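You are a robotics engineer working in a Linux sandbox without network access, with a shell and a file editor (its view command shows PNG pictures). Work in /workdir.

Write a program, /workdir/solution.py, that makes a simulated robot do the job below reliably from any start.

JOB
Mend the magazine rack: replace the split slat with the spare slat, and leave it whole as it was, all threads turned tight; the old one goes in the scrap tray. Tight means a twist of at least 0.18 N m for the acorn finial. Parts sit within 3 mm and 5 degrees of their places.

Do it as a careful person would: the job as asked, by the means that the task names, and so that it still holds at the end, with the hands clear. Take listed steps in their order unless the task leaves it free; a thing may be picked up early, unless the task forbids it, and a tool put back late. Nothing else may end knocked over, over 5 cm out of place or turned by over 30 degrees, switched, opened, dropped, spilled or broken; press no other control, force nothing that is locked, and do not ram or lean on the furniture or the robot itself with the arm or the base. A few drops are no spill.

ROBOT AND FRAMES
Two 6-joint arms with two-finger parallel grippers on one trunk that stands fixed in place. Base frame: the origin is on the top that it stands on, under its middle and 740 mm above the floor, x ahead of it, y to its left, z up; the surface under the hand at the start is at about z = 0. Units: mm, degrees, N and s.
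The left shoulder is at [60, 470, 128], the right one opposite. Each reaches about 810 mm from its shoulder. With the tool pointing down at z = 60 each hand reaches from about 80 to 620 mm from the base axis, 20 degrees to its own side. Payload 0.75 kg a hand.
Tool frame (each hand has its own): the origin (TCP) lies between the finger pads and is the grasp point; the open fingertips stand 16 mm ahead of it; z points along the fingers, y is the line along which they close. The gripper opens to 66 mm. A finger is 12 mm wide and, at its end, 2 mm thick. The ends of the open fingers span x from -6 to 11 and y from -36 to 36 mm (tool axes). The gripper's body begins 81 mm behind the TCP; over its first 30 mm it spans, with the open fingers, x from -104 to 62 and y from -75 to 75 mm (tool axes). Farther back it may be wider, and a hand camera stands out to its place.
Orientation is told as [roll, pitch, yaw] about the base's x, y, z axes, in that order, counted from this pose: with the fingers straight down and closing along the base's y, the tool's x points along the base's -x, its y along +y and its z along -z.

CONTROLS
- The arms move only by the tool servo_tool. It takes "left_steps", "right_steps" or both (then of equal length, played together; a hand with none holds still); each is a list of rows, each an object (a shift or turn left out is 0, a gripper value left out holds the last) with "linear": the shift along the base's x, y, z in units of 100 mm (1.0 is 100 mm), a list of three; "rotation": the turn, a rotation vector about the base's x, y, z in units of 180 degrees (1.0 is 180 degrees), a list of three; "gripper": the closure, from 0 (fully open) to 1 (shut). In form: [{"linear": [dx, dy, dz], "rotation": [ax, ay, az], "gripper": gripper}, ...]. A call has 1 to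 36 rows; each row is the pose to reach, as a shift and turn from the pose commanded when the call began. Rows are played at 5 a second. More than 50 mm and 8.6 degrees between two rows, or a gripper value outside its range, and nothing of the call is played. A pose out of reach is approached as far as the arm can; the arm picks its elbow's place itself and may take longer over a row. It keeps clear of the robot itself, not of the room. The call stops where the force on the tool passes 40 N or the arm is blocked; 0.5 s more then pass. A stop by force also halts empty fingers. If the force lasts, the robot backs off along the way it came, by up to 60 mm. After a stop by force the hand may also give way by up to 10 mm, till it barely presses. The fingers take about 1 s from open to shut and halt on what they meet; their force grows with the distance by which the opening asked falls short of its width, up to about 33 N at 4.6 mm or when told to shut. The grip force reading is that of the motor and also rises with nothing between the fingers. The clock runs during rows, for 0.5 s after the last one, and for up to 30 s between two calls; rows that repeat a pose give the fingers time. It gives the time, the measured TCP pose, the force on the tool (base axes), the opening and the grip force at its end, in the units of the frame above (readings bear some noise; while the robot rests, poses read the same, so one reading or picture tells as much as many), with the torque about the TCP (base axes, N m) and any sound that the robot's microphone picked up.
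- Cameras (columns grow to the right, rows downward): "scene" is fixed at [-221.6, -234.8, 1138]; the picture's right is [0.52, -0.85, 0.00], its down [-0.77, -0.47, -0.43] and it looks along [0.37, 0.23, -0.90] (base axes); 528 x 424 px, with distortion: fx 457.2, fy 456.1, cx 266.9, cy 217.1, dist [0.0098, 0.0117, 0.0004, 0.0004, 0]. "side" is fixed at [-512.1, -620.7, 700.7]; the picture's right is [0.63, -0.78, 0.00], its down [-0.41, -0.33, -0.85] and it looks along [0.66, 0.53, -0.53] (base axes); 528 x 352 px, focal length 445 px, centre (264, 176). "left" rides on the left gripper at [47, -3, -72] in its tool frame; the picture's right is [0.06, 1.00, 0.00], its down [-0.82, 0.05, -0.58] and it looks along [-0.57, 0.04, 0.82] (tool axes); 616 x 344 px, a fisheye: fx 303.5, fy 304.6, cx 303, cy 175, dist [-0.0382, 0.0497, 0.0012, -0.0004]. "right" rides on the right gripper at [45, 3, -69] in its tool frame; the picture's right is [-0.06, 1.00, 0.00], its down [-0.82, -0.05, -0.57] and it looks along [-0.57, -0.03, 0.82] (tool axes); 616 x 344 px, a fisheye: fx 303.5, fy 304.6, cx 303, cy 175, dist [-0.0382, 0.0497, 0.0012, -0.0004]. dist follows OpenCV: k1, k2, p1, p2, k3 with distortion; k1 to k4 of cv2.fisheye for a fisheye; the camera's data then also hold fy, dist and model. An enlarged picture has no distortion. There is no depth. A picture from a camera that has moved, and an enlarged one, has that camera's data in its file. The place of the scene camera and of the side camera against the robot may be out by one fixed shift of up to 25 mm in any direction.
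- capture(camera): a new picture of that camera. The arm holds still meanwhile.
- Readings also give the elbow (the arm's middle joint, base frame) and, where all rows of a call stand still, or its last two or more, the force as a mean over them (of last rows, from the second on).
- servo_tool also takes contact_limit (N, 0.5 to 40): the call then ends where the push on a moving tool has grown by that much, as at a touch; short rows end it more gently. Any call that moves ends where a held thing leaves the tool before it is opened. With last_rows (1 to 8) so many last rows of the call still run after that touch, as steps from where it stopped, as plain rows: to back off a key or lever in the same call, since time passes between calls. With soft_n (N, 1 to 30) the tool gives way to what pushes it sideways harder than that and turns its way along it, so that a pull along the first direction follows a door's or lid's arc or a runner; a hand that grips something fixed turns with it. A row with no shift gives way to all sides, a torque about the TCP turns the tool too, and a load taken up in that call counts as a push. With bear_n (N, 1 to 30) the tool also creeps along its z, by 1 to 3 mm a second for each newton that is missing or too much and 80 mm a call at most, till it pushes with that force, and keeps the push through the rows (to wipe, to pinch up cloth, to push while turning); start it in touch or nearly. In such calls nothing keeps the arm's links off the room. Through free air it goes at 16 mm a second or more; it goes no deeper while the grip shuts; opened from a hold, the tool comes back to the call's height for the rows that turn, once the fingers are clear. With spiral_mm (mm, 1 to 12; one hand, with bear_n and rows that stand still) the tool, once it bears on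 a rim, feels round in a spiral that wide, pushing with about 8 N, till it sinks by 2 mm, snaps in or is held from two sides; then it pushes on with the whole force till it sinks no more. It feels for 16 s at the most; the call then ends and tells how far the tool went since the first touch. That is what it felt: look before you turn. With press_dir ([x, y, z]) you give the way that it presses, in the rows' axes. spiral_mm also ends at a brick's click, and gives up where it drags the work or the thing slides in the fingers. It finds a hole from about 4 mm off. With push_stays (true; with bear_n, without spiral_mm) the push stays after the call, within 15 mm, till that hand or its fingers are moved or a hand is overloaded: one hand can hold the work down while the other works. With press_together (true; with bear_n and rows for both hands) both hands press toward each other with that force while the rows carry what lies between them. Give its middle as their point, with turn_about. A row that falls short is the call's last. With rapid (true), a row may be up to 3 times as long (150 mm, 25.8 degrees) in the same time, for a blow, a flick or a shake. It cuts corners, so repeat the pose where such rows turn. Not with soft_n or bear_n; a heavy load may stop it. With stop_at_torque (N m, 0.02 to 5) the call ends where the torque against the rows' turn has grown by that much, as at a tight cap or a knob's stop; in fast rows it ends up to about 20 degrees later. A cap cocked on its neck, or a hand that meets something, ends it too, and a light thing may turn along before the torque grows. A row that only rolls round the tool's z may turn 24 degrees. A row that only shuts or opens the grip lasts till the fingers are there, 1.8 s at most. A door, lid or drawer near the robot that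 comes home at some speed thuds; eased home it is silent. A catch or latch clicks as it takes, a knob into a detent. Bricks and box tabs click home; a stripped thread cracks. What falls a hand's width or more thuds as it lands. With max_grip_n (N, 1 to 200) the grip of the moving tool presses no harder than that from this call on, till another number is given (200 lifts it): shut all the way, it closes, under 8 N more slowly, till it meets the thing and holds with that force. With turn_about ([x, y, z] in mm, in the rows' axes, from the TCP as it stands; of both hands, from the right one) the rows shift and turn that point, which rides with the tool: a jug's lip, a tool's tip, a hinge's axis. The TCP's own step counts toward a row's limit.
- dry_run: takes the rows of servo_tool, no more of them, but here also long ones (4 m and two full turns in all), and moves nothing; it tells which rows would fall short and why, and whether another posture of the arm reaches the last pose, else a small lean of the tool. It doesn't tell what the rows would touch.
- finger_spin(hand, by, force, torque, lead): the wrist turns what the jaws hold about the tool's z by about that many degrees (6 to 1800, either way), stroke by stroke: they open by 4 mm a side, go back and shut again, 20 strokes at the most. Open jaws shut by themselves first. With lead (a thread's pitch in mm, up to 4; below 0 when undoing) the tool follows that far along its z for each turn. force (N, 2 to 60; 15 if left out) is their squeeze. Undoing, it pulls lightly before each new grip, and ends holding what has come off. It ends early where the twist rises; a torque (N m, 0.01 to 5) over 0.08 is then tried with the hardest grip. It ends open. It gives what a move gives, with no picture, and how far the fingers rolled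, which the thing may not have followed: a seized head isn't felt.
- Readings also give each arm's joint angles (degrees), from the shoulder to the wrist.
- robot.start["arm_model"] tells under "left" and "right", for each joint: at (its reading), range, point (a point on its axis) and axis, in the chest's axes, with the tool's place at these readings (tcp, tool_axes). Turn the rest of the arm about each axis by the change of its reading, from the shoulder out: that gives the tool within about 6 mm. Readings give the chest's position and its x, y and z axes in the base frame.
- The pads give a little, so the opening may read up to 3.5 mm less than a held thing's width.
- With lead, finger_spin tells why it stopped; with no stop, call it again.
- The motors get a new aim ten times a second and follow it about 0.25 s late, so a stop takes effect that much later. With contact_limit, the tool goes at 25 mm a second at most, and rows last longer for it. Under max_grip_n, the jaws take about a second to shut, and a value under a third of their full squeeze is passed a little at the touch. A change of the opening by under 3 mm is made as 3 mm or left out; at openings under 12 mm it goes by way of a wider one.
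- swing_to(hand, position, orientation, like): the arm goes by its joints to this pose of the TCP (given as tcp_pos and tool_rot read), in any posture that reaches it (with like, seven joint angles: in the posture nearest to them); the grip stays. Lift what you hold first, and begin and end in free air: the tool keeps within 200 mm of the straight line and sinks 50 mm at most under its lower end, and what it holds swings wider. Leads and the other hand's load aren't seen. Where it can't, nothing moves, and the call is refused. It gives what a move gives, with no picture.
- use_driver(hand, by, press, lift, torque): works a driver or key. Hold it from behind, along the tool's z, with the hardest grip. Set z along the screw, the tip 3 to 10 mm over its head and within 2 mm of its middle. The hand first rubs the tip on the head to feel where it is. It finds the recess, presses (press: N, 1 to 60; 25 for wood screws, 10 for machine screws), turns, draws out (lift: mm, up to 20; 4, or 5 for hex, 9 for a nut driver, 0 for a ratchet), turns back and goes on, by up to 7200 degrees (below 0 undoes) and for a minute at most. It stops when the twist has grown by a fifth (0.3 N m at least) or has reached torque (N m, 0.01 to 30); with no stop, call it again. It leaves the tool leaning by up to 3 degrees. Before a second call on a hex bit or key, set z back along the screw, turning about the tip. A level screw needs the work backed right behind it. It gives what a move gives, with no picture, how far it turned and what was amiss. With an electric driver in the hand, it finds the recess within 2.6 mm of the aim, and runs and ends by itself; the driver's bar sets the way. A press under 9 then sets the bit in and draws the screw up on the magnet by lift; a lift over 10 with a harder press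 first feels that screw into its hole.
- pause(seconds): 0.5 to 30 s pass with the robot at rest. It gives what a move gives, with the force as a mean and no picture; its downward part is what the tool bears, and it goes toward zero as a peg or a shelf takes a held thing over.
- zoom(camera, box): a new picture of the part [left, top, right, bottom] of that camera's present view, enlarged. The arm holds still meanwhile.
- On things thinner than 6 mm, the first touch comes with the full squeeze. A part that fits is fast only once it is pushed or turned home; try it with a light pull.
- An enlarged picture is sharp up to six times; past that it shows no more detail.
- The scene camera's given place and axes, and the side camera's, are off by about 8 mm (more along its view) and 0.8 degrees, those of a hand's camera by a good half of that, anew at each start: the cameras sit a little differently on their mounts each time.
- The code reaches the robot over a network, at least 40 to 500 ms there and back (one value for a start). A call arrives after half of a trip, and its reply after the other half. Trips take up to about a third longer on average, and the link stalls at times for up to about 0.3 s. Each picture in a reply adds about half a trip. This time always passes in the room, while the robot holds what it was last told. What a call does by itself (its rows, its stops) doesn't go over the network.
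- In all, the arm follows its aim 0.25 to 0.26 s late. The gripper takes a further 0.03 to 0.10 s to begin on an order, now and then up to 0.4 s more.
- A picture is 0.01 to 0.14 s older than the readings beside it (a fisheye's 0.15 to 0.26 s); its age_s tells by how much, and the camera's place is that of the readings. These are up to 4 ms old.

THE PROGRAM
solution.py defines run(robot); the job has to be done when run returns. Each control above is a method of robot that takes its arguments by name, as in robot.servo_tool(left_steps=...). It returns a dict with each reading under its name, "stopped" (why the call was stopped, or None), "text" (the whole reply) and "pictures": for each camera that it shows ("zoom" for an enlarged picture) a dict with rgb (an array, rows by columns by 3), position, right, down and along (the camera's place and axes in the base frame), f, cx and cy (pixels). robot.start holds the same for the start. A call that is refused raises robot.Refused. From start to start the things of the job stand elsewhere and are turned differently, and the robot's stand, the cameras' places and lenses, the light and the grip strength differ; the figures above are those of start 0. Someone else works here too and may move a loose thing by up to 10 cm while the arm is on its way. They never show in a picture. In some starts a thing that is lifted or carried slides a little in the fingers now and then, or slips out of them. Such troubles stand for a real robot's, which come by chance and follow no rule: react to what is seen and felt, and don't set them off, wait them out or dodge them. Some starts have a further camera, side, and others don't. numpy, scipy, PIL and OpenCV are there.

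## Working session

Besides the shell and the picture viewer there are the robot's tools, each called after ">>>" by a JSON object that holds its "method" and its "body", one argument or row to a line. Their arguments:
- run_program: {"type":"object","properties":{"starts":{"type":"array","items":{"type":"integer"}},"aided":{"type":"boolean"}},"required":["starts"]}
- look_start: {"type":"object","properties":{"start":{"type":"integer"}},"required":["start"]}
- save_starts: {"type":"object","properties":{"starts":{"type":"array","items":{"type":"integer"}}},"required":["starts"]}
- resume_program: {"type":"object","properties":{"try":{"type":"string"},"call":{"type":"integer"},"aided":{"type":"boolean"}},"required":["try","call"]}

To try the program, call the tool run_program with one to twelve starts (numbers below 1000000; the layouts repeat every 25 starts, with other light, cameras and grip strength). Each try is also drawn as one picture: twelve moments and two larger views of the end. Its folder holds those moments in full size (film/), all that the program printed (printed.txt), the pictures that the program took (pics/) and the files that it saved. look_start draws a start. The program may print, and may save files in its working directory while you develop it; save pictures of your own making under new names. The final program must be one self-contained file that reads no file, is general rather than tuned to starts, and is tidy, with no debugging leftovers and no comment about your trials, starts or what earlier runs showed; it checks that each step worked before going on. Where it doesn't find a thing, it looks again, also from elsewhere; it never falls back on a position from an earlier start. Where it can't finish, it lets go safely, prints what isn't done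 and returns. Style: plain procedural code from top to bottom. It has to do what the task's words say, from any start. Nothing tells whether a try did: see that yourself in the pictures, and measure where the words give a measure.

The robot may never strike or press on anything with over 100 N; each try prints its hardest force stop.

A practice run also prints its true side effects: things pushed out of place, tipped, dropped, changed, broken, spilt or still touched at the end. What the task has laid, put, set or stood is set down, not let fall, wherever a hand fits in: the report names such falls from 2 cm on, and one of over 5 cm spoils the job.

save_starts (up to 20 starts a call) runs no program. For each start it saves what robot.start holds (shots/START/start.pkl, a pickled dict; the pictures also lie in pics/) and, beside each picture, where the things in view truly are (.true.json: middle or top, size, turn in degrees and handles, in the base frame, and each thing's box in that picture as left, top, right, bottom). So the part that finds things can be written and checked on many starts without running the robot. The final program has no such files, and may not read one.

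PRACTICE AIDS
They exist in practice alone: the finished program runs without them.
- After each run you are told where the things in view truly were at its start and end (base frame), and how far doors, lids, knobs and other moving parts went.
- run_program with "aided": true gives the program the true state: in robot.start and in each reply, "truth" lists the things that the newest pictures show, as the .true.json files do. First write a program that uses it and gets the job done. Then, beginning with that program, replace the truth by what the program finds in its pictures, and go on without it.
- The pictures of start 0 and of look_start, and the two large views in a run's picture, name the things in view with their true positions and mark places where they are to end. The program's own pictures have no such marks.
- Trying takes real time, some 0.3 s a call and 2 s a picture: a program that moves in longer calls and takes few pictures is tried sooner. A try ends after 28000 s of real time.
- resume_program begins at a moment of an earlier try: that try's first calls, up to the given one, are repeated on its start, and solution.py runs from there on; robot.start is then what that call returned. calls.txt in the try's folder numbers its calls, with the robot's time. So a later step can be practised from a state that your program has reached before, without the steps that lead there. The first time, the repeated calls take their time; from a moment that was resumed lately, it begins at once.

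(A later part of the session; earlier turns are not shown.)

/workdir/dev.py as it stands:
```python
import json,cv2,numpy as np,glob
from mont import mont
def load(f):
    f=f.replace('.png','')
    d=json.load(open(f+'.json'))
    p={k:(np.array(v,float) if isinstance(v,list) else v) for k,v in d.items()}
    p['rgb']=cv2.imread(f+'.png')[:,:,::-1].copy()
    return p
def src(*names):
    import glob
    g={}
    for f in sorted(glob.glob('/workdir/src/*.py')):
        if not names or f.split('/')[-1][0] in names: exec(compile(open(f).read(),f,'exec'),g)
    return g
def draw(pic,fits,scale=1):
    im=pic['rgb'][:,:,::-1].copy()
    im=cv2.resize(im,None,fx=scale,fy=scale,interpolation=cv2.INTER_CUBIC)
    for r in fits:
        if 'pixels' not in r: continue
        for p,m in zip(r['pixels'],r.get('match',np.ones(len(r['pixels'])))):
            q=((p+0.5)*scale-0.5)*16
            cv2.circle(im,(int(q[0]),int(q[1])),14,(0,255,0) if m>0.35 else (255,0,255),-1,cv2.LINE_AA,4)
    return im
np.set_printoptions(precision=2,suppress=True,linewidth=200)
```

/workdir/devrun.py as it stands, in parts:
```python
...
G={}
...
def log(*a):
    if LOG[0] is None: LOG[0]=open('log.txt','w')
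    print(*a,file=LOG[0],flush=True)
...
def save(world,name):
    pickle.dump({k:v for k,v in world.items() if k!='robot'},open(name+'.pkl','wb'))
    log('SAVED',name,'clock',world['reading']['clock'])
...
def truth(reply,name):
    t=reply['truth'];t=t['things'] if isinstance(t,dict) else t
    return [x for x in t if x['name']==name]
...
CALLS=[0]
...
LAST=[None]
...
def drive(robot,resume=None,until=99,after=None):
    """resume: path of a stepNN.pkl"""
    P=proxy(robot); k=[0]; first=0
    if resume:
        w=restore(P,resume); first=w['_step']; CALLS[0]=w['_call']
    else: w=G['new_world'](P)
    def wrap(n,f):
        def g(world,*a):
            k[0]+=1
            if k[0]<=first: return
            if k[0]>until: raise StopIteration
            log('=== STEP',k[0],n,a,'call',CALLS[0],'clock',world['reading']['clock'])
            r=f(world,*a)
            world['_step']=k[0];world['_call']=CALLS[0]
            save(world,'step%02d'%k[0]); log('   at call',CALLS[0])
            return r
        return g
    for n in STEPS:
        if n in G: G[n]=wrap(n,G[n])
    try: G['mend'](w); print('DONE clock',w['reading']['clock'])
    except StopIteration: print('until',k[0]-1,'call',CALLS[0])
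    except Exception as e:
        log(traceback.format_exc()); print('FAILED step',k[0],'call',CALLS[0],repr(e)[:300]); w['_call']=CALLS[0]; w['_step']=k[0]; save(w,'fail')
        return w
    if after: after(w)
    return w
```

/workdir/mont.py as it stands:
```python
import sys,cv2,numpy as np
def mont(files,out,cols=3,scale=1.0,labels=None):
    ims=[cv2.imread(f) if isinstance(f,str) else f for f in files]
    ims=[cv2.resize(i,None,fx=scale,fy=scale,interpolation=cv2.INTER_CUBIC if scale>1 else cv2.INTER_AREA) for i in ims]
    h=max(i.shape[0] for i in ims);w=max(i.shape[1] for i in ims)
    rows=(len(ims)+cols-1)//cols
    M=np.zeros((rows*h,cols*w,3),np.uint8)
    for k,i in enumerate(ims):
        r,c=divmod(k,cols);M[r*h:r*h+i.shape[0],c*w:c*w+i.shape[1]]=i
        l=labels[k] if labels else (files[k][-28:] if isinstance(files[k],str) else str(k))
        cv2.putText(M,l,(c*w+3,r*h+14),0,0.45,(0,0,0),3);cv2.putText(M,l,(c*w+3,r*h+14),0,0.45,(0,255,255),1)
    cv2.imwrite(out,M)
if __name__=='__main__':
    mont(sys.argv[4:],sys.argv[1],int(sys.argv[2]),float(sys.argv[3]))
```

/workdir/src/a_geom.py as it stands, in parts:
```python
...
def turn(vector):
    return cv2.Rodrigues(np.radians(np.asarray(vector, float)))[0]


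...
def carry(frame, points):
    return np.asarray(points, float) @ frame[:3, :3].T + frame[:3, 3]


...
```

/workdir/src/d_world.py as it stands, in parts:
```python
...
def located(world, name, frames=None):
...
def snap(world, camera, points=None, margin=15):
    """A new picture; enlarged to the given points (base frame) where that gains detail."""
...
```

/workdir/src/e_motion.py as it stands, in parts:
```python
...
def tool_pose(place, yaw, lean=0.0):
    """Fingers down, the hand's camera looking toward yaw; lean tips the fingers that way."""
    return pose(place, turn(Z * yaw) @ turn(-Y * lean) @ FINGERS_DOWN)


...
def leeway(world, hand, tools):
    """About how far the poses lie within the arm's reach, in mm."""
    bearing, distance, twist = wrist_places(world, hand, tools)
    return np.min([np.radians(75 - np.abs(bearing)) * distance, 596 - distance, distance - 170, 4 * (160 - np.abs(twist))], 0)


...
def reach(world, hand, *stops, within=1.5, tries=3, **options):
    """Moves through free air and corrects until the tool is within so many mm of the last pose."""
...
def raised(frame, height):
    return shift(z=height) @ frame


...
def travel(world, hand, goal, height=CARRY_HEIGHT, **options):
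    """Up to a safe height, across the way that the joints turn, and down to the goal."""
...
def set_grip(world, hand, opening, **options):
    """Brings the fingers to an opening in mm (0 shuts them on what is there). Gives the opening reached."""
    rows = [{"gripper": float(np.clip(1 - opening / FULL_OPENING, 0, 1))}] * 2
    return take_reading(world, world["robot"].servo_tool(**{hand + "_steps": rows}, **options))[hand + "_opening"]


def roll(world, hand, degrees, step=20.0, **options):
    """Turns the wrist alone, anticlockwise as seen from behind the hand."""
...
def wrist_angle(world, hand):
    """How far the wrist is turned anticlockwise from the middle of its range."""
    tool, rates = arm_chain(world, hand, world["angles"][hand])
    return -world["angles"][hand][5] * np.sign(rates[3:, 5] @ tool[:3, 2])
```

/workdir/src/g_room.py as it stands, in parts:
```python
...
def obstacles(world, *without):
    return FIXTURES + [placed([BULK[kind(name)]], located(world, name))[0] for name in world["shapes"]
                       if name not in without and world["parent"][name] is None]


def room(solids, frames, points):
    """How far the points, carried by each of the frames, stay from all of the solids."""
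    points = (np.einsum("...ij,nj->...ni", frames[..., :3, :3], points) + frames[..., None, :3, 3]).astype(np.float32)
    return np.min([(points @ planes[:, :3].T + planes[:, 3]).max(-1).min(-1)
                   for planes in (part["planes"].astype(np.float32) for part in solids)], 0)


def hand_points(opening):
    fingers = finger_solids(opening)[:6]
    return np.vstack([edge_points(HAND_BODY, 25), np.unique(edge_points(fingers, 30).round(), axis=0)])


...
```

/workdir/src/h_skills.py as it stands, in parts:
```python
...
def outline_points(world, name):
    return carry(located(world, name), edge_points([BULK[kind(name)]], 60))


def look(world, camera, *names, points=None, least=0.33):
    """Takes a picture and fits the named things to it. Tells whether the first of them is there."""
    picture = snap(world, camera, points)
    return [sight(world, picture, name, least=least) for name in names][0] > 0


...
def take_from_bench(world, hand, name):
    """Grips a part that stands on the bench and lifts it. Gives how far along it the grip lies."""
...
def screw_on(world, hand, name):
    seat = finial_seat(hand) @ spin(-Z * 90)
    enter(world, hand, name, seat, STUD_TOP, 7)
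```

```bash
cd /workdir; for s in 0 13; do grep -E "STEP|HOVER|DOWN|HOME|GAP|REJ|SOUND|stopped" runs/018_start$s/log.txt | cut -c1-150 | awk '/STEP 3/{f=1} f' | sed 's/  */ /g'; done
```

```text
=== STEP 3 remove_finial ('right',) call 43 clock 63.4
 see 037 right camera f303 right finial share 0.39 n 6 step [ 0.02 -0.13 -1.36 0.02 -0. 0. ] sur 0.7 sd [0.28 0.34 1.11 0.14 0.14 0.09] REJECTED
GAP 0 0.0
GAP 2 0.19138699049162256
GAP 4 1.9624507814298227
GAP 6 3.8174207337588655
GAP 8 4.560872682341596
GAP 10 5.000253077462844
=== STEP 4 remove_finial ('left',) call 120 clock 216.3
GAP 0 0.4668234096601225
GAP 2 1.6126350493714767
GAP 4 2.4635746146271345
GAP 6 5.033254361678814
GAP 8 4.972915220805902
GAP 10 5.781993129012562
=== STEP 5 remove_rail () call 201 clock 382.8
=== STEP 6 remove_slat (5,) call 222 clock 423.7
=== STEP 7 remove_slat (4,) call 239 clock 457.3
=== STEP 8 remove_slat (3,) call 257 clock 490.9
=== STEP 9 scrap_slat (2,) call 273 clock 522.7
=== STEP 10 fit_slat ('right', 'spare slat', 2) call 291 clock 558.5
HOVER [0.25 0.21 6.88 0.44 0.21 8.05] [0.23 0.35 0.25 0.12 0.24 0.09]
DOWN [ -0.71 0.4 -23.73 -0.21 -0.47 -2.51]
HOVER [ 1. 0.14 6.04 -0.92 0.13 7.18] [0.23 0.32 0.25 0.12 0.23 0.09]
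HOVER [0.97 0.81 3.58 0.46 0.81 2.59] [0.21 0.29 0.23 0.11 0.19 0.08]
DOWN [ -0.57 2.35 -22.95 0.48 1.39 -0.66]
HOVER [-0.09 -0.22 6.07 -0.15 -0.22 6.19] [0.22 0.3 0.25 0.11 0.22 0.09]
DOWN [ -0.68 1.12 -13.91 -0.45 1.11 -13.05]
 see 176 left camera f303 spare slat share 0.32 n 3 step [ 0.13 0. -0.56 -0.17 0.01 -0.01] sur 0.3 sd [0.65 1.25 1.76 1.48 0.59 0.33] REJECTED
HOME [-0.53 0.45 -0.74 0.16 0.44 0.88]
=== STEP 11 fit_slat ('left', 'level 3 slat', 3) call 375 clock 654.9
HOVER [-0.21 -0.38 6.77 0.5 -0.38 5.59] [0.22 0.33 0.23 0.1 0.28 0.08]
DOWN [ -0.1 -0.6 -10.7 -1.14 -0.6 -10.39]
 see 210 right camera f303 level 3 slat share 0.59 n 6 step [ 0.09 -0.05 -0.14 -0.01 0.01 0. ] sur 0.3 sd [0.38 1.22 0.74 0.4 0.58 0.16] REJECTED
HOME [-0.41 -0.59 0.21 -0.57 -0.59 -0.93]
=== STEP 12 fit_slat ('left', 'level 4 slat', 4) call 410 clock 705.8
HOVER [1.07 1.67 6.61 0.92 1.67 6.32] [0.21 0.33 0.22 0.09 0.27 0.08]
HOVER [ 0.89 0.78 4.71 -0.8 0.77 5.77] [0.2 0.3 0.2 0.08 0.22 0.07]
DOWN [ -0.55 0.26 -18.79 -1.04 -0.13 -4.52]
HOME [-0.52 -0.8 0.38 -0.75 -0.81 2.51]
=== STEP 13 fit_slat ('left', 'level 5 slat', 5) call 454 clock 757.8
HOVER [0.32 1.03 8.46 0.44 1.03 7.69] [0.22 0.33 0.22 0.09 0.26 0.08]
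HOVER [ 0. -1.18 6.22 0.36 -1.19 4.56] [0.21 0.31 0.21 0.08 0.22 0.08]
HOVER [-0.02 0.1 5.05 -0.42 0.09 4.39] [0.2 0.29 0.2 0.08 0.19 0.07]
DOWN [ -0.59 0.2 -13.37 -1.1 0.2 -13.97]
HOME [-0.33 -0.16 0.66 -1.54 -0.17 0.32]
=== STEP 14 fit_rail () call 508 clock 820.0
 see 308 right camera f303 top rail share 0.08 n 4 step [-0.05 -0.09 0.07 0.02 0. -0. ] sur 0.2 sd [0.49 1.02 0.52 0.17 0.51 0.15] REJECTED
 see 310 right camera f1082 top rail share 0.04 n 6 step [-0.04 -0.3 0.06 0.05 0.01 0.01] sur 0.3 sd [0.4 0.55 0.4 0.13 0.47 0.14] REJECTED
 see 316 right camera f303 top rail share 0.11 n 6 step [-0. 0.07 0.05 -0. 0.01 -0.01] sur 0.1 sd [0.45 1.21 0.45 0.17 0.51 0.13] REJECTED
 see 318 right camera f1088 top rail share 0.03 n 4 step [-0.2 0.14 0.32 0.05 0.04 0.03] sur 0.8 sd [0.38 0.61 0.3 0.1 0.45 0.12] REJECTED
HOVER [-0.47 -0.33 5.34 -0.4 -0.33 6.18] [0.41 1.22 0.33 0.16 0.5 0.12]
 see 324 right camera f303 top rail share 0.14 n 7 step [-0.07 0.02 0.08 0.01 -0.01 0. ] sur 0.2 sd [0.43 1.24 0.48 0.18 0.69 0.14] REJECTED
 see 326 right camera f1089 top rail share 0.06 n 10 step [-0.03 -0.36 0.11 0.07 0.01 0.04] sur 0.4 sd [0.33 0.61 0.33 0.11 0.61 0.11] REJECTED
DOWN [ 0.23 -0.98 -13.14 -0.73 -0.99 -11.3 ]
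 see 330 right camera f303 top rail share 0.14 n 6 step [-0.05 0.07 0.07 -0.03 -0.01 -0. ] sur 0.2 sd [0.43 1.59 0.55 0.33 0.84 0.16] REJECTED
HOME [ 0.48 -0.81 0.85 -1.05 -0.82 0.69]
=== STEP 15 fit_finial ('left',) call 540 clock 863.2
 see 338 right camera f303 left finial share 0.42 n 3 step [-0. 0.04 0.01 0.04 0. -0. ] sur 0.1 sd [0.52 0.72 0.79 1.35 0.45 0.31] REJECTED
 see 344 right camera f303 left finial share 0.35 n 5 step [-0. 0.01 -0.02 0. -0. -0. ] sur 0.0 sd [0.47 0.51 0.56 0.62 0.41 0.31] REJECTED
HOVER [-1.36 -0.72 6.34 -1.36 -0.72 6.34] [0.33 0.28 0.21 0.52 0.39 0.3 ]
 see 350 right camera f303 left finial share 0.38 n 6 step [ 0. 0.01 0.02 0.01 0. -0. ] sur 0.0 sd [0.42 0.44 0.47 0.5 0.39 0.3 ] REJECTED
HOVER [ 0.09 -0.2 6.17 0.09 -0.2 6.17] [0.28 0.23 0.18 0.43 0.37 0.29]
 see 356 right camera f303 left finial share 0.30 n 4 step [-0.01 0.08 -0.08 -0.09 -0. -0. ] sur 0.1 sd [0.43 0.6 0.95 1.58 0.54 0.43] REJECTED
 see 358 right camera f2252 left finial share 0.21 n 11 step [-0.01 0.21 -0.42 -1.1 -0.04 -0.02] sur 0.8 sd [0.45 0.25 0.15 0.69 0.53 0.42] REJECTE
DOWN [-0.72 0.01 -4.37 -0.72 0.01 -4.37]
=== STEP 16 fit_finial ('right',) call 572 clock 901.4
 see 362 left camera f303 rack share 0.19 n 45 step [-2.56 0.76 0.2 -0.02 0.06 -0.34] sur 2.3 sd [0.42 0.78 0.63 0.12 0.12 0.16] REJECTED
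 see 363 left camera f303 right finial share 0.24 n 1 step [ 0.03 -0.08 0.73 0.16 -0.01 -0. ] sur 0.4 sd [1.17 2.07 1.26 2.3 0.52 0.34] REJECTED
 see 364 left camera f2223 rack share 0.25 n 29 step [-1.9 0.15 0.45 0.01 0.06 0.26] sur 2.0 sd [0.51 0.98 0.25 0.09 0.13 0.12] REJECTED
 see 369 left camera f303 right finial share 0.24 n 3 step [-0. -0.03 0.36 0.09 -0.02 0. ] sur 0.5 sd [0.78 0.73 0.7 1.04 0.45 0.33] REJECTED
HOVER [ 0.63 -1.98 6.78 0.63 -1.98 6.78] [0.38 0.31 0.23 0.58 0.4 0.31]
 see 375 left camera f303 right finial share 0.32 n 4 step [ 0. 0.05 0.1 0.01 -0. 0.01] sur 0.2 sd [0.58 0.58 0.56 0.59 0.41 0.32] REJECTED
HOVER [ 0.14 -0.63 6.29 0.14 -0.63 6.29] [0.33 0.27 0.2 0.47 0.38 0.3 ]
 see 381 left camera f303 right finial share 0.22 n 2 step [ 0. -0. 0.06 0. -0. -0. ] sur 0.0 sd [0.61 0.97 2.13 2.32 0.63 0.44] REJECTED
DOWN [-0.18 0.44 -4.56 -0.18 0.44 -4.56]
=== STEP 3 remove_finial ('right',) call 49 clock 77.0
 see 037 right camera f303 right finial share 0.41 n 7 step [-0.23 -0.07 -1.76 0.02 -0.03 -0.02] sur 1.1 sd [0.3 0.33 1. 0.14 0.15 0.11] REJECTED
GAP 0 0.0
 see 039 right camera f303 right finial share 0.26 n 7 step [-0.23 -0.01 0.07 -0. -0.02 -0.01] sur 0.6 sd [0.26 0.29 0.55 0.14 0.14 0.11] REJECTED
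GAP 2 0.0
GAP 4 1.986939218655209
GAP 6 3.8856400154915605
GAP 8 4.485452596422391
GAP 10 5.8236742717435845
=== STEP 4 remove_finial ('left',) call 126 clock 245.2
GAP 0 0.30118157308876903
GAP 2 1.9943129490114586
GAP 4 2.7247884079971527
GAP 6 4.488127365679986
GAP 8 5.140344039026445
=== STEP 5 remove_rail () call 196 clock 396.9
=== STEP 6 remove_slat (5,) call 217 clock 441.1
=== STEP 7 remove_slat (4,) call 234 clock 477.2
=== STEP 8 remove_slat (3,) call 252 clock 515.6
=== STEP 9 scrap_slat (2,) call 271 clock 554.9
=== STEP 10 fit_slat ('right', 'spare slat', 2) call 291 clock 596.3
 see 096 left camera f1140 spare slat share 0.24 n 33 step [-0.32 -0.48 0.27 -0.26 -0.04 0.01] sur 0.7 sd [0.61 1.69 0.75 0.34 0.4 0.26] REJECTED
 see 102 left camera f303 spare slat share 0.03 n 1 step [ 0.01 0.02 -0.02 -0. 0. -0. ] sur 0.1 sd [0.57 1.43 0.63 0.24 0.47 0.16] REJECTED
 see 104 left camera f1143 spare slat share 0.03 n 4 step [ 0.39 0.19 -0.39 -0.02 0.01 -0. ] sur 1.0 sd [0.42 0.98 0.49 0.19 0.46 0.15] REJECTED
 see 108 right camera f1225 spare slat share 0.18 n 17 step [ 0.37 0.19 -0.06 -0.03 0.04 -0.15] sur 2.2 sd [0.08 1.29 0.29 0.2 0.45 0.07] REJECTED
HOVER [ 0.12 0.42 5.95 -0.33 0.42 6.6 ] [0.34 1.35 0.36 0.21 0.46 0.13]
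DOWN [ -0.92 -0.37 -1.28 -0.58 -1.65 -27.05]
HOVER [ 0.5 -1.58 5.05 0.44 -1.58 4.72] [0.23 0.38 0.24 0.1 0.23 0.09]
HOVER [-0.66 0.06 5.21 0.65 0.05 5.3 ] [0.22 0.32 0.22 0.09 0.2 0.08]
DOWN [ -0.73 -0.68 -3.47 -0.5 -1.56 -24.83]
 see 150 left camera f303 spare slat share 0.37 n 4 step [ 0.21 0.01 -0.78 0.11 0.01 0.02] sur 0.5 sd [0.66 1.49 1.72 1.39 0.59 0.33] REJECTED
HOME [-0.54 -0.21 -0.35 -0.15 -0.22 0.65]
=== STEP 11 fit_slat ('left', 'level 3 slat', 3) call 355 clock 689.3
HOVER [-0.68 -1.05 6.05 -0.71 -1.05 6.23] [0.23 0.31 0.23 0.1 0.24 0.09]
HOVER [-0.36 -0.03 5.65 0.09 -0.03 6.89] [0.2 0.26 0.19 0.09 0.2 0.08]
DOWN [ -0.59 -0.09 -13.68 -0.77 -0.1 -11.74]
 see 192 right camera f303 level 3 slat share 0.51 n 6 step [ 0.09 -0.06 -0.14 0. 0.01 0. ] sur 0.3 sd [0.37 1.21 0.74 0.42 0.59 0.16] REJECTED
HOME [-0.57 0.05 0.37 -0.3 0.05 -1.42]
=== STEP 12 fit_slat ('left', 'level 4 slat', 4) call 398 clock 750.6
HOVER [ 0.92 -0.2 0.83 -0.63 -0.22 3.27] [0.21 0.35 0.23 0.1 0.28 0.08]
DOWN [ 0.16 -0.46 -2.58 -0.54 -0.69 -13.47]
HOVER [-0.59 -0.25 5.19 0.13 -0.25 6.17] [0.2 0.3 0.22 0.09 0.24 0.08]
DOWN [ -0.3 -0.16 -13.44 -1. -0.18 -10.87]
HOME [-0.21 -0.43 0.09 -1. -0.44 1.27]
=== STEP 13 fit_slat ('left', 'level 5 slat', 5) call 452 clock 822.5
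 see 260 right camera f1076 level 5 slat share 0.13 n 16 step [ 0.13 0.5 0.03 -0.06 -0.01 0.01] sur 0.9 sd [0.33 0.48 0.42 0.19 0.4 0.13] REJECT
HOVER [-0.47 0.86 6.4 -1.05 0.86 7.26] [0.22 0.33 0.23 0.11 0.29 0.08]
HOVER [-0.46 -0.67 9.39 -0.6 -0.67 7.8 ] [0.21 0.3 0.2 0.09 0.23 0.08]
DOWN [ -0.27 -1.14 -1.56 -0.99 -1.57 -16.52]
HOVER [-0.04 0.15 4.89 0.39 0.15 5.41] [0.21 0.31 0.22 0.1 0.24 0.08]
DOWN [ -0.34 -0.01 -13.92 -0.95 -0.03 -10.85]
HOME [-0.48 -0.4 0.59 -1.15 -0.4 0.96]
=== STEP 14 fit_rail () call 517 clock 906.8
 see 322 right camera f303 top rail share 0.03 n 1 step [-0.04 -0.02 0.05 0.01 -0.01 0.01] sur 0.1 sd [0.51 1.44 0.53 0.2 0.51 0.15] REJECTED
 see 324 right camera f1012 top rail share 0.02 n 3 step [-0.03 0.22 0.01 -0.03 -0.05 -0.01] sur 0.2 sd [0.4 0.65 0.38 0.13 0.41 0.13] REJECTED
 see 330 right camera f303 top rail share 0.06 n 3 step [-0.08 -0.01 0.11 0.02 0.02 0.02] sur 0.3 sd [0.45 1.26 0.49 0.17 0.51 0.13] REJECTED
 see 332 right camera f1012 top rail share 0.03 n 6 step [ 0.21 0.11 -0.14 0. -0.01 0.03] sur 0.7 sd [0.37 0.58 0.36 0.13 0.42 0.12] REJECTED
HOVER [0.31 0.26 6.29 0.93 0.25 6.93] [0.42 1.49 0.34 0.18 0.5 0.13]
 see 338 right camera f303 top rail share 0.15 n 8 step [-0.15 0.74 0.23 -0.06 0.03 -0.01] sur 0.8 sd [0.43 0.78 0.47 0.15 0.68 0.14] REJECTED
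 see 340 right camera f1007 top rail share 0.09 n 16 step [-0.24 1.62 0.41 -0.15 0.05 -0.04] sur 1.6 sd [0.34 0.47 0.32 0.1 0.47 0.11] REJECTED
DOWN [ 0.53 0.29 -13.33 -0.67 0.28 -12.47]
HOME [-0.73 0.19 -1.48 -1.61 0.19 -0.58]
=== STEP 15 fit_finial ('left',) call 553 clock 960.1
 see 352 right camera f303 left finial share 0.00 n 0 step [0. 0. 0. 0. 0. 0.] sur 0.0 sd [0.52 0.89 1.12 1.71 0.45 0.31] REJECTED
 see 358 right camera f303 left finial share 0.27 n 4 step [-0. 0. -0.02 0. -0. -0. ] sur 0.0 sd [0.46 0.53 0.53 0.68 0.42 0.31] REJECTED
HOVER [ 0.01 -0.88 5.68 0.01 -0.88 5.68] [0.33 0.28 0.21 0.52 0.4 0.3 ]
 see 364 right camera f303 left finial share 0.39 n 4 step [-0. 0.01 0.04 0.07 0. -0. ] sur 0.1 sd [0.44 0.63 0.95 1.65 0.57 0.43] REJECTED
DOWN [-0.08 -0.23 -4.77 -0.08 -0.23 -4.77]
=== STEP 16 fit_finial ('right',) call 580 clock 999.6
 see 370 left camera f303 rack share 0.13 n 31 step [-0.95 -0.89 0.01 -0.02 0.03 0.16] sur 1.3 sd [0.63 0.83 0.63 0.12 0.12 0.25] REJECTED
 see 371 left camera f303 right finial share 0.37 n 2 step [ 0. -0.01 0.12 0.01 -0. -0. ] sur 0.1 sd [1.12 1.97 1.15 2.21 0.51 0.34] REJECTED
 see 376 left camera f303 rack share 0.13 n 31 step [ 0.74 0.78 0.09 0.01 -0.01 -0.04] sur 1.4 sd [0.48 0.69 0.51 0.11 0.12 0.14] REJECTED
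 see 377 left camera f303 right finial share 0.41 n 6 step [ 0.02 -0.2 0.26 0.02 -0.02 -0.01] sur 0.4 sd [0.97 0.74 0.7 0.77 0.44 0.33] REJECTED
 see 381 right camera f303 right finial share 0.26 n 7 step [ 0.03 0.05 0.18 -0.07 -0.04 -0. ] sur 0.7 sd [0.21 0.3 0.33 0.46 0.39 0.3 ] REJECTED
HOVER [-0.33 0.45 6.08 -0.33 0.45 6.08] [0.69 0.29 0.26 0.46 0.42 0.31]
 see 382 left camera f303 rack share 0.22 n 52 step [-2.45 0.98 0.05 0.02 0. -0.2 ] sur 1.7 sd [0.42 1.01 0.44 0.1 0.11 0.15] REJECTED
 see 383 left camera f303 right finial share 0.34 n 5 step [-0.02 -0.39 0.43 0.36 -0. -0.01] sur 0.4 sd [0.93 1.01 1.19 2.34 0.66 0.44] REJECTED
DOWN [ 0.49 -0.38 -1.1 0.49 -0.38 -1.1 ]
 see 388 left camera f303 rack share 0.21 n 51 step [-1.91 0.61 0.1 0. 0.02 -0.06] sur 2.1 sd [0.42 0.95 0.43 0.1 0.11 0.14] REJECTED
 see 389 left camera f303 right finial share 0.50 n 5 step [-0.02 -0.37 -0.22 -0.04 0. -0.01] sur 0.3 sd [0.91 1.21 0.98 2.04 0.62 0.48] REJECTED
 see 394 left camera f303 rack share 0.19 n 46 step [-1.6 0.45 0.42 -0.03 0.03 -0.1 ] sur 2.5 sd [0.41 0.88 0.47 0.11 0.11 0.11] REJECTED
 see 395 left camera f303 right finial share 0.37 n 5 step [-0.02 -0.24 0.11 0. -0.01 -0.02] sur 0.3 sd [0.92 0.76 0.71 0.81 0.56 0.48] REJECTED
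HOVER [-2.16 0.37 5.84 -2.16 0.37 5.84] [0.65 0.28 0.24 0.48 0.5 0.46]
 see 400 left camera f303 rack share 0.15 n 37 step [-1.21 0.04 0.41 -0.03 0.03 -0.08] sur 2.3 sd [0.43 0.76 0.44 0.1 0.11 0.11] REJECTED
 see 401 left camera f303 right finial share 0.39 n 6 step [-0.02 -0.16 0.04 -0.01 -0. -0.01] sur 0.2 sd [0.89 0.67 0.6 0.49 0.51 0.47] REJECTED
HOVER [-0.44 0.21 5.6 -0.44 0.21 5.6 ] [0.61 0.26 0.22 0.38 0.47 0.46]
DOWN [ 0.4 -8.54 -0.67 0.4 -8.54 -0.67]
 see 413 left camera f303 right finial share 0.40 n 5 step [-0.01 -0.24 -0.06 -0.07 -0. -0. ] sur 0.2 sd [0.62 1.22 0.95 2.02 0.65 0.58] REJECTED
HOVER [ 0.27 -1.45 4.08 0.27 -1.45 4.08] [0.36 0.27 0.21 0.42 0.53 0.56]
 see 425 left camera f303 right finial share 0.46 n 7 step [-0. -0.04 -0.1 -0.01 0. -0. ] sur 0.2 sd [0.49 0.45 0.46 0.42 0.53 0.56] REJECTED
HOVER [ 0.02 -0.41 5.73 0.02 -0.41 5.73] [0.32 0.23 0.18 0.34 0.49 0.54]
 see 431 left camera f303 right finial share 0.34 n 4 step [-0. -0.06 0.21 0.21 -0. -0. ] sur 0.1 sd [0.57 0.88 2.36 2.22 0.7 0.63] REJECTED
DOWN [ 0.51 0.29 -4.48 0.51 0.29 -4.48]
```

View /workdir/runs/018_start0/film.png

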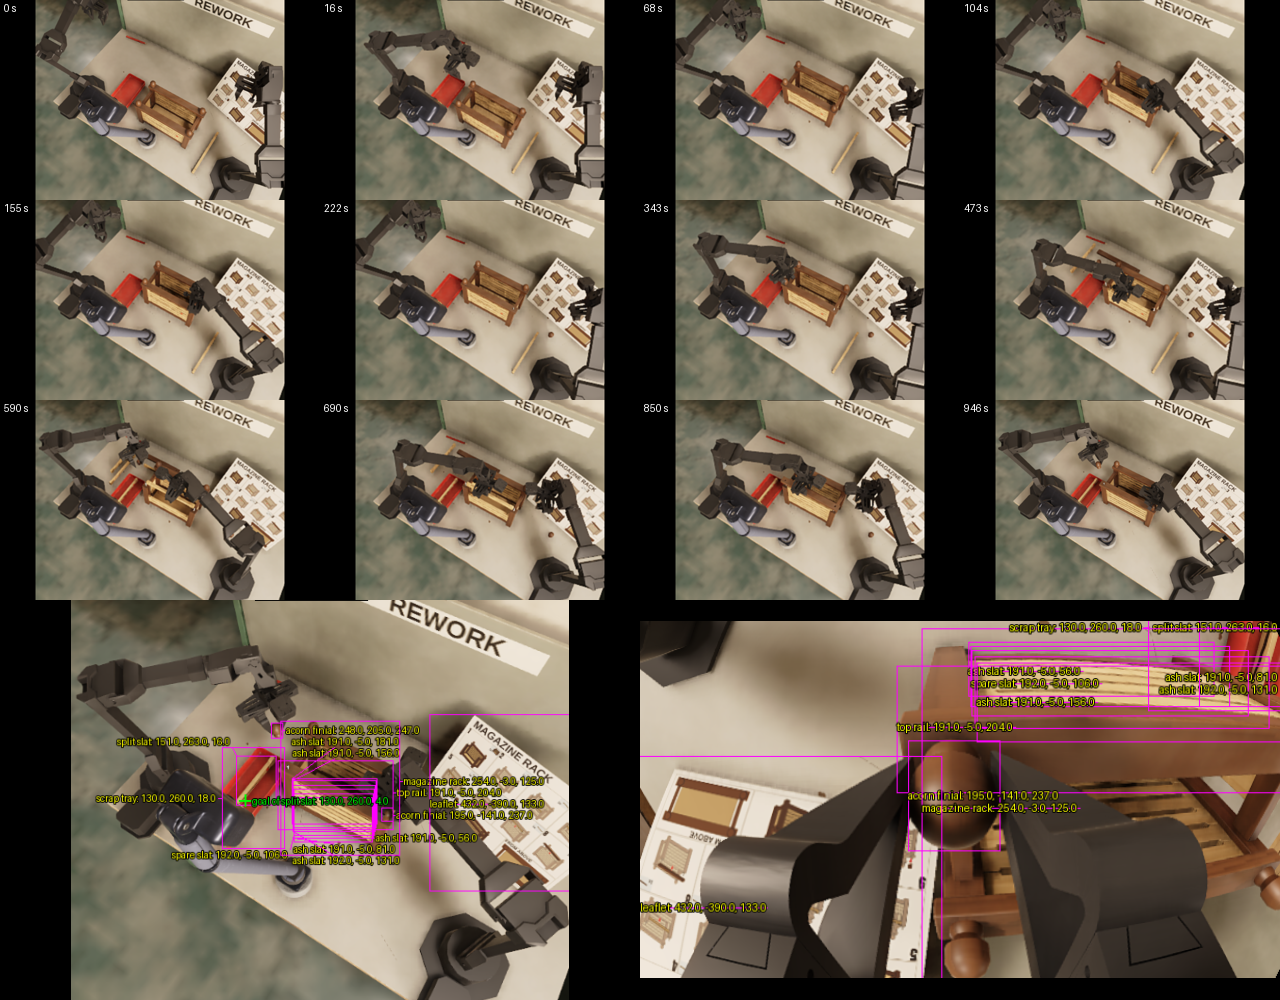

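```bash
cd /workdir/runs/018_start0 && python3 ../../mont.py ../../v/m.png 3 1 fit305.jpg fit308.jpg fit310.jpg fit338.jpg fit340.jpg fit336.jpg fit352.jpg fit358.jpg fit045.jpg; grep -E "see 3(0[3-9]|10|3[5-9]|40)" log.txt | cut -c1-170; ls pics | tail -30 | tr '\n' ' '
```

```text
  see 303 left camera f303 rack share 0.61 n 66 step [ 0.48 -0.22 -0.11 -0.02  0.03 -0.02] sur 0.7 sd [0.39 0.79 0.4  0.11 0.11 0.18] 
  see 304 left camera f303 top rail share 0.57 n 44 step [ 0.23 -0.39 -0.77  1.13  0.01  0.24] sur 1.5 sd [0.09 2.31 0.33 0.3  0.51 0.08] 
  see 305 left camera f1264 rack share 0.75 n 13 step [ 0.   -0.01 -0.02  0.01  0.    0.  ] sur 0.1 sd [0.58 0.61 0.38 0.11 0.12 0.19] 
  see 306 left camera f1264 top rail share 0.36 n 38 step [ 0.05  0.34  0.13 -0.06 -0.01 -0.02] sur 0.5 sd [0.08 1.37 0.23 0.17 0.5  0.06] 
  see 307 right camera f303 rack share 0.52 n 188 step [ 0.    0.11  0.28  0.02  0.02 -0.12] sur 0.7 sd [0.29 0.33 0.36 0.08 0.09 0.09] 
  see 308 right camera f303 top rail share 0.08 n 4 step [-0.05 -0.09  0.07  0.02  0.   -0.  ] sur 0.2 sd [0.49 1.02 0.52 0.17 0.51 0.15] REJECTED
  see 309 right camera f1082 rack share 0.50 n 109 step [-0.23 -0.45 -0.22 -0.03  0.04 -0.02] sur 1.1 sd [0.23 0.43 0.3  0.09 0.08 0.07] 
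  see 310 right camera f1082 top rail share 0.04 n 6 step [-0.04 -0.3   0.06  0.05  0.01  0.01] sur 0.3 sd [0.4  0.55 0.4  0.13 0.47 0.14] REJECTED
  see 335 left camera f303 rack share 0.60 n 219 step [ 0.94 -0.19 -0.32 -0.06  0.11  0.18] sur 1.6 sd [0.22 0.37 0.3  0.1  0.07 0.07] 
  see 336 left camera f303 left finial share 0.53 n 14 step [ 0.01 -0.12  0.08 -0.45  0.01  0.  ] sur 0.2 sd [0.21 0.49 0.81 1.47 0.43 0.3 ] 
  see 337 right camera f303 rack share 0.53 n 182 step [ 0.19 -0.01  0.42  0.04 -0.03 -0.12] sur 1.0 sd [0.29 0.32 0.35 0.09 0.09 0.09] 
  see 338 right camera f303 left finial share 0.42 n 3 step [-0.    0.04  0.01  0.04  0.   -0.  ] sur 0.1 sd [0.52 0.72 0.79 1.35 0.45 0.31] REJECTED
  see 339 right camera f2256 rack share 0.41 n 65 step [ 0.77  0.81  0.52  0.07 -0.06 -0.18] sur 2.2 sd [0.33 0.43 0.16 0.06 0.09 0.06] 
  see 340 right camera f2256 left finial share 0.29 n 13 step [-0.04  0.39 -0.23  0.6  -0.02 -0.01] sur 0.8 sd [0.54 0.24 0.12 0.66 0.43 0.31] 
629_right.json 629_right.png 631_right.json 631_right.png 635_right.json 635_right.png 638_left.json 638_left.png 639_zoom.json 639_zoom.png 640_right.json 640_right.png 646_left.json 646_left.png 647_zoom.json 647_zoom.png 648_right.json 648_right.png 652_left.json 652_left.png 653_zoom.json 653_zoom.png 654_right.json 654_right.png 657_left.json 657_left.png 658_zoom.json 658_zoom.png 659_right.json 659_right.png 
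```

View /workdir/v/m.png

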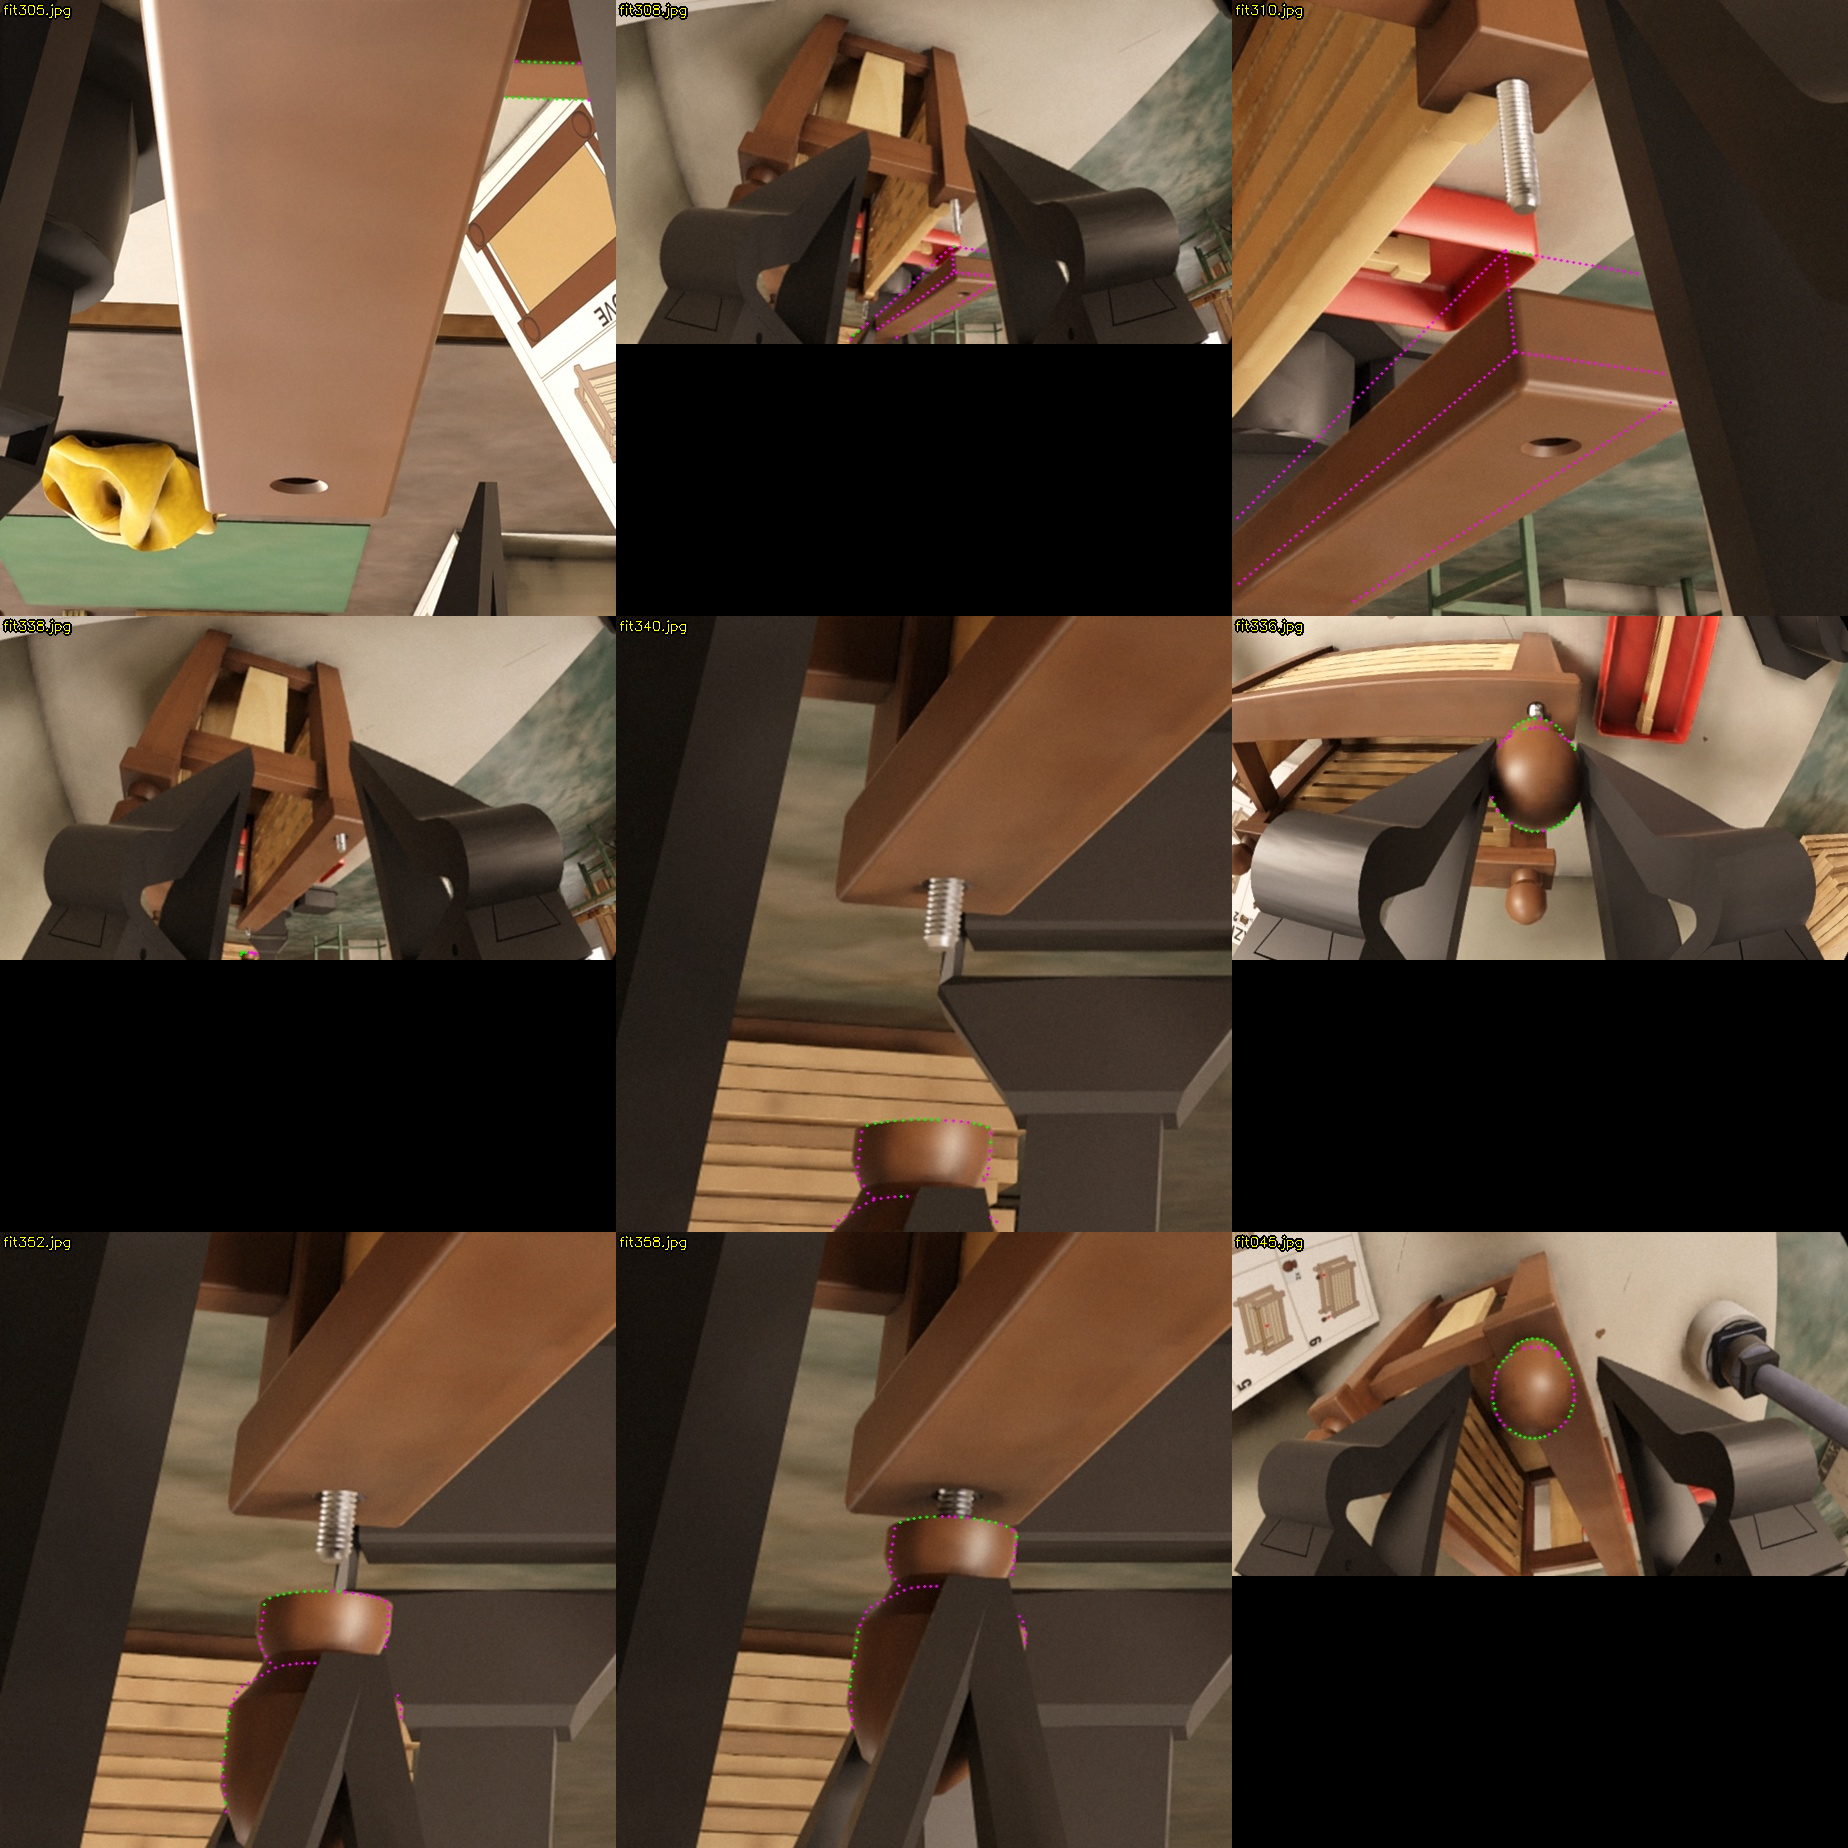

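```bash
cd /workdir
cat > solution.py <<'E'
import sys; sys.path.insert(0,'/workdir')
import devrun; globals().update({k:v for k,v in devrun.G.items() if not k.startswith('__')})
def after(w):
    h='left';n='left finial';r=w['robot']
    # profile pictures
    F=located(w,n)
    set_grip(w,h,66)
    for lean,d,z in ((45,60,45),(20,40,70)):
        T=tool_pose(F[:3,3]+turn(Z*-60)@np.array([-d,0,z]),-60,lean)
        log(leeway(w,h,T),room(obstacles(w),T,hand_points(66)))
        if leeway(w,h,T)>0 and room(obstacles(w),T,hand_points(66))>5:
            travel(w,h,T,within=3); look(w,h,n); look(w,h,n,points=outline_points(w,n)); save(w,'prof%d'%lean)
    take_from_bench(w,h,n)
    screw_on(w,h,n)
    def rep(t):
        x=w['reading']; log(t,'clock',x['clock'],'wrist %.0f'%wrist_angle(w,h),'T',x[h+'_wrist_torque'],'F',x[h+'_contact_force'],'o',x[h+'_opening'],x[h+'_grip_force'],'z %.1f'%located(w,h)[2,3],x['stopped'])
    def zoomgap():
        p=snap(w,'right',carry(located(w,'rack'),[(x,136,z) for x in(-20,20) for z in(205,255)]))
        log([(t['centre'],t['yaw']) for t in truth(devrun.LAST[0],'acorn finial') if t['centre'][2]>200 and t['centre'][1]>0])
    rep('on'); zoomgap()
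    roll(w,h,-150-wrist_angle(w,h),stop_at_torque=0.15); rep('first'); zoomgap()
    for k in range(10):
        set_grip(w,h,46); roll(w,h,150-wrist_angle(w,h)); rep('back'); set_grip(w,h,0); rep('shut')
        s=roll(w,h,-300,step=12,stop_at_torque=0.12); rep('stroke %d'%k); zoomgap()
        if s: break
    save(w,'snug'); log('call',devrun.CALLS[0])
    for k in range(3):
        set_grip(w,h,46); roll(w,h,60-wrist_angle(w,h)); set_grip(w,h,0); rep('shut')
        for j in range(8 if k<2 else 0):
            roll(w,h,-4,step=1); rep('tight'); 
        if k==2: roll(w,h,-200,step=5); rep('over')
        zoomgap()
    set_grip(w,h,46); reach(w,h,raised(located(w,h),50),within=5)
def run(robot):
    devrun.drive(robot,'/workdir/runs/018_start0/step14.pkl',until=14,after=after)
E
python3 - <<'E'
s=open('/workdir/devrun.py').read()
s=s.replace("    except StopIteration: print('until',k[0]-1,'call',CALLS[0])","    except StopIteration: print('until',k[0]-1,'call',CALLS[0])")
open('/workdir/devrun.py','w').write(s)
E
sed -n '538,543p' runs/018_start0/calls.txt
```

```text
538 861.5 s servo_tool
539 863.2 s servo_tool
540 863.5 s capture
541 864.8 s servo_tool
542 870.1 s servo_tool
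543 870.4 s capture
```

>>> {"method": "resume_program", "body": {
  "try": "runs/018_start0",
  "call": 540,
  "aided": true
}}

```text
start 0: the program crashed; ended at 1060 s after 97 calls; force stops 0; side effects: wr frame was pushed out of place; wr finial0 is still touched; picture: runs/019_start0/film.png
truly, at the start (base frame, mm): ash slat middle [78.0, -50.0, 56.0], turned -90.0 degrees; ash slat middle [78.0, -50.0, 81.0], turned -90.0 degrees; spare slat middle [106.0, -298.0, 12.0], turned -3.0 degrees; ash slat middle [78.0, -50.0, 131.0], turned -90.0 degrees; ash slat middle [78.0, -50.0, 156.0], turned -90.0 degrees; ash slat middle [78.0, -50.0, 181.0], turned -90.0 degrees; top rail middle [78.0, -50.0, 204.0], turned -90.0 degrees; acorn finial middle [78.0, 86.0, 231.0], turned -90.0 degrees; acorn finial middle [78.0, -186.0, 231.0], turned -90.0 degrees; split slat middle [78.0, -50.0, 106.0], turned -90.0 degrees; scrap top [130.0, 260.0, 4.0], turned -90.0 degrees; leaflet middle [432.0, -390.0, 133.0], turned -105.0 degrees; magazine rack middle [141.0, -50.0, 125.0], turned -90.0 degrees; carpenter pencil middle [539.0, 457.0, 4.0], turned -84.0 degrees; scrap tray middle [130.0, 260.0, 18.0], turned -90.0 degrees
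truly, at the end (base frame, mm): ash slat middle [194.0, -10.0, 56.0], turned -89.0 degrees; ash slat middle [194.0, -11.0, 81.0], turned -89.0 degrees; spare slat middle [194.0, -10.0, 106.0], turned -89.0 degrees; ash slat middle [194.0, -11.0, 131.0], turned -89.0 degrees; ash slat middle [194.0, -11.0, 156.0], turned -89.0 degrees; ash slat middle [194.0, -11.0, 181.0], turned -89.0 degrees; top rail middle [194.0, -10.0, 204.0], turned -89.0 degrees; acorn finial middle [191.0, 126.0, 231.0], turned -180.0 degrees; acorn finial middle [261.0, -371.0, 19.0], turned 36.0 degrees; split slat middle [151.0, 263.0, 16.0], turned 180.0 degrees; scrap top [130.0, 260.0, 4.0], turned -90.0 degrees; magazine rack middle [257.0, -9.0, 125.0], turned -89.0 degrees; scrap tray middle [130.0, 260.0, 18.0], turned -90.0 degrees; leaflet middle [432.0, -390.0, 133.0], turned -105.0 degrees
until 14 call 540
Traceback (most recent call last):
  File "solution.py", line 35, in run
    devrun.drive(robot,'/workdir/runs/018_start0/step14.pkl',until=14,after=after)
    ~~~~~~~~~~~~^^^^^^^^^^^^^^^^^^^^^^^^^^^^^^^^^^^^^^^^^^^^^^^^^^^^^^^^^^^^^^^^^^
  File "/workdir/devrun.py", line 73, in drive
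    if after: after(w)
              ~~~~~^^^
  File "solution.py", line 31, in after
    if k==2: roll(w,h,-200,step=5); rep('over')
             ~~~~^^^^^^^^^^^^^^^^^
  File "/workdir/src/e_motion.py", line 177, in roll
    reply = take_reading(world, world["robot"].servo_tool(**{hand + "_steps": rows}, **options))
                                ~~~~~~~~~~~~~~~~~~~~~~~~~^^^^^^^^^^^^^^^^^^^^^^^^^^^^^^^^^^^^^^
  File "/workdir/devrun.py", line 40, in g
    r=f(**k)
Refused: the rows must be a list of 1 to 36 entries
```

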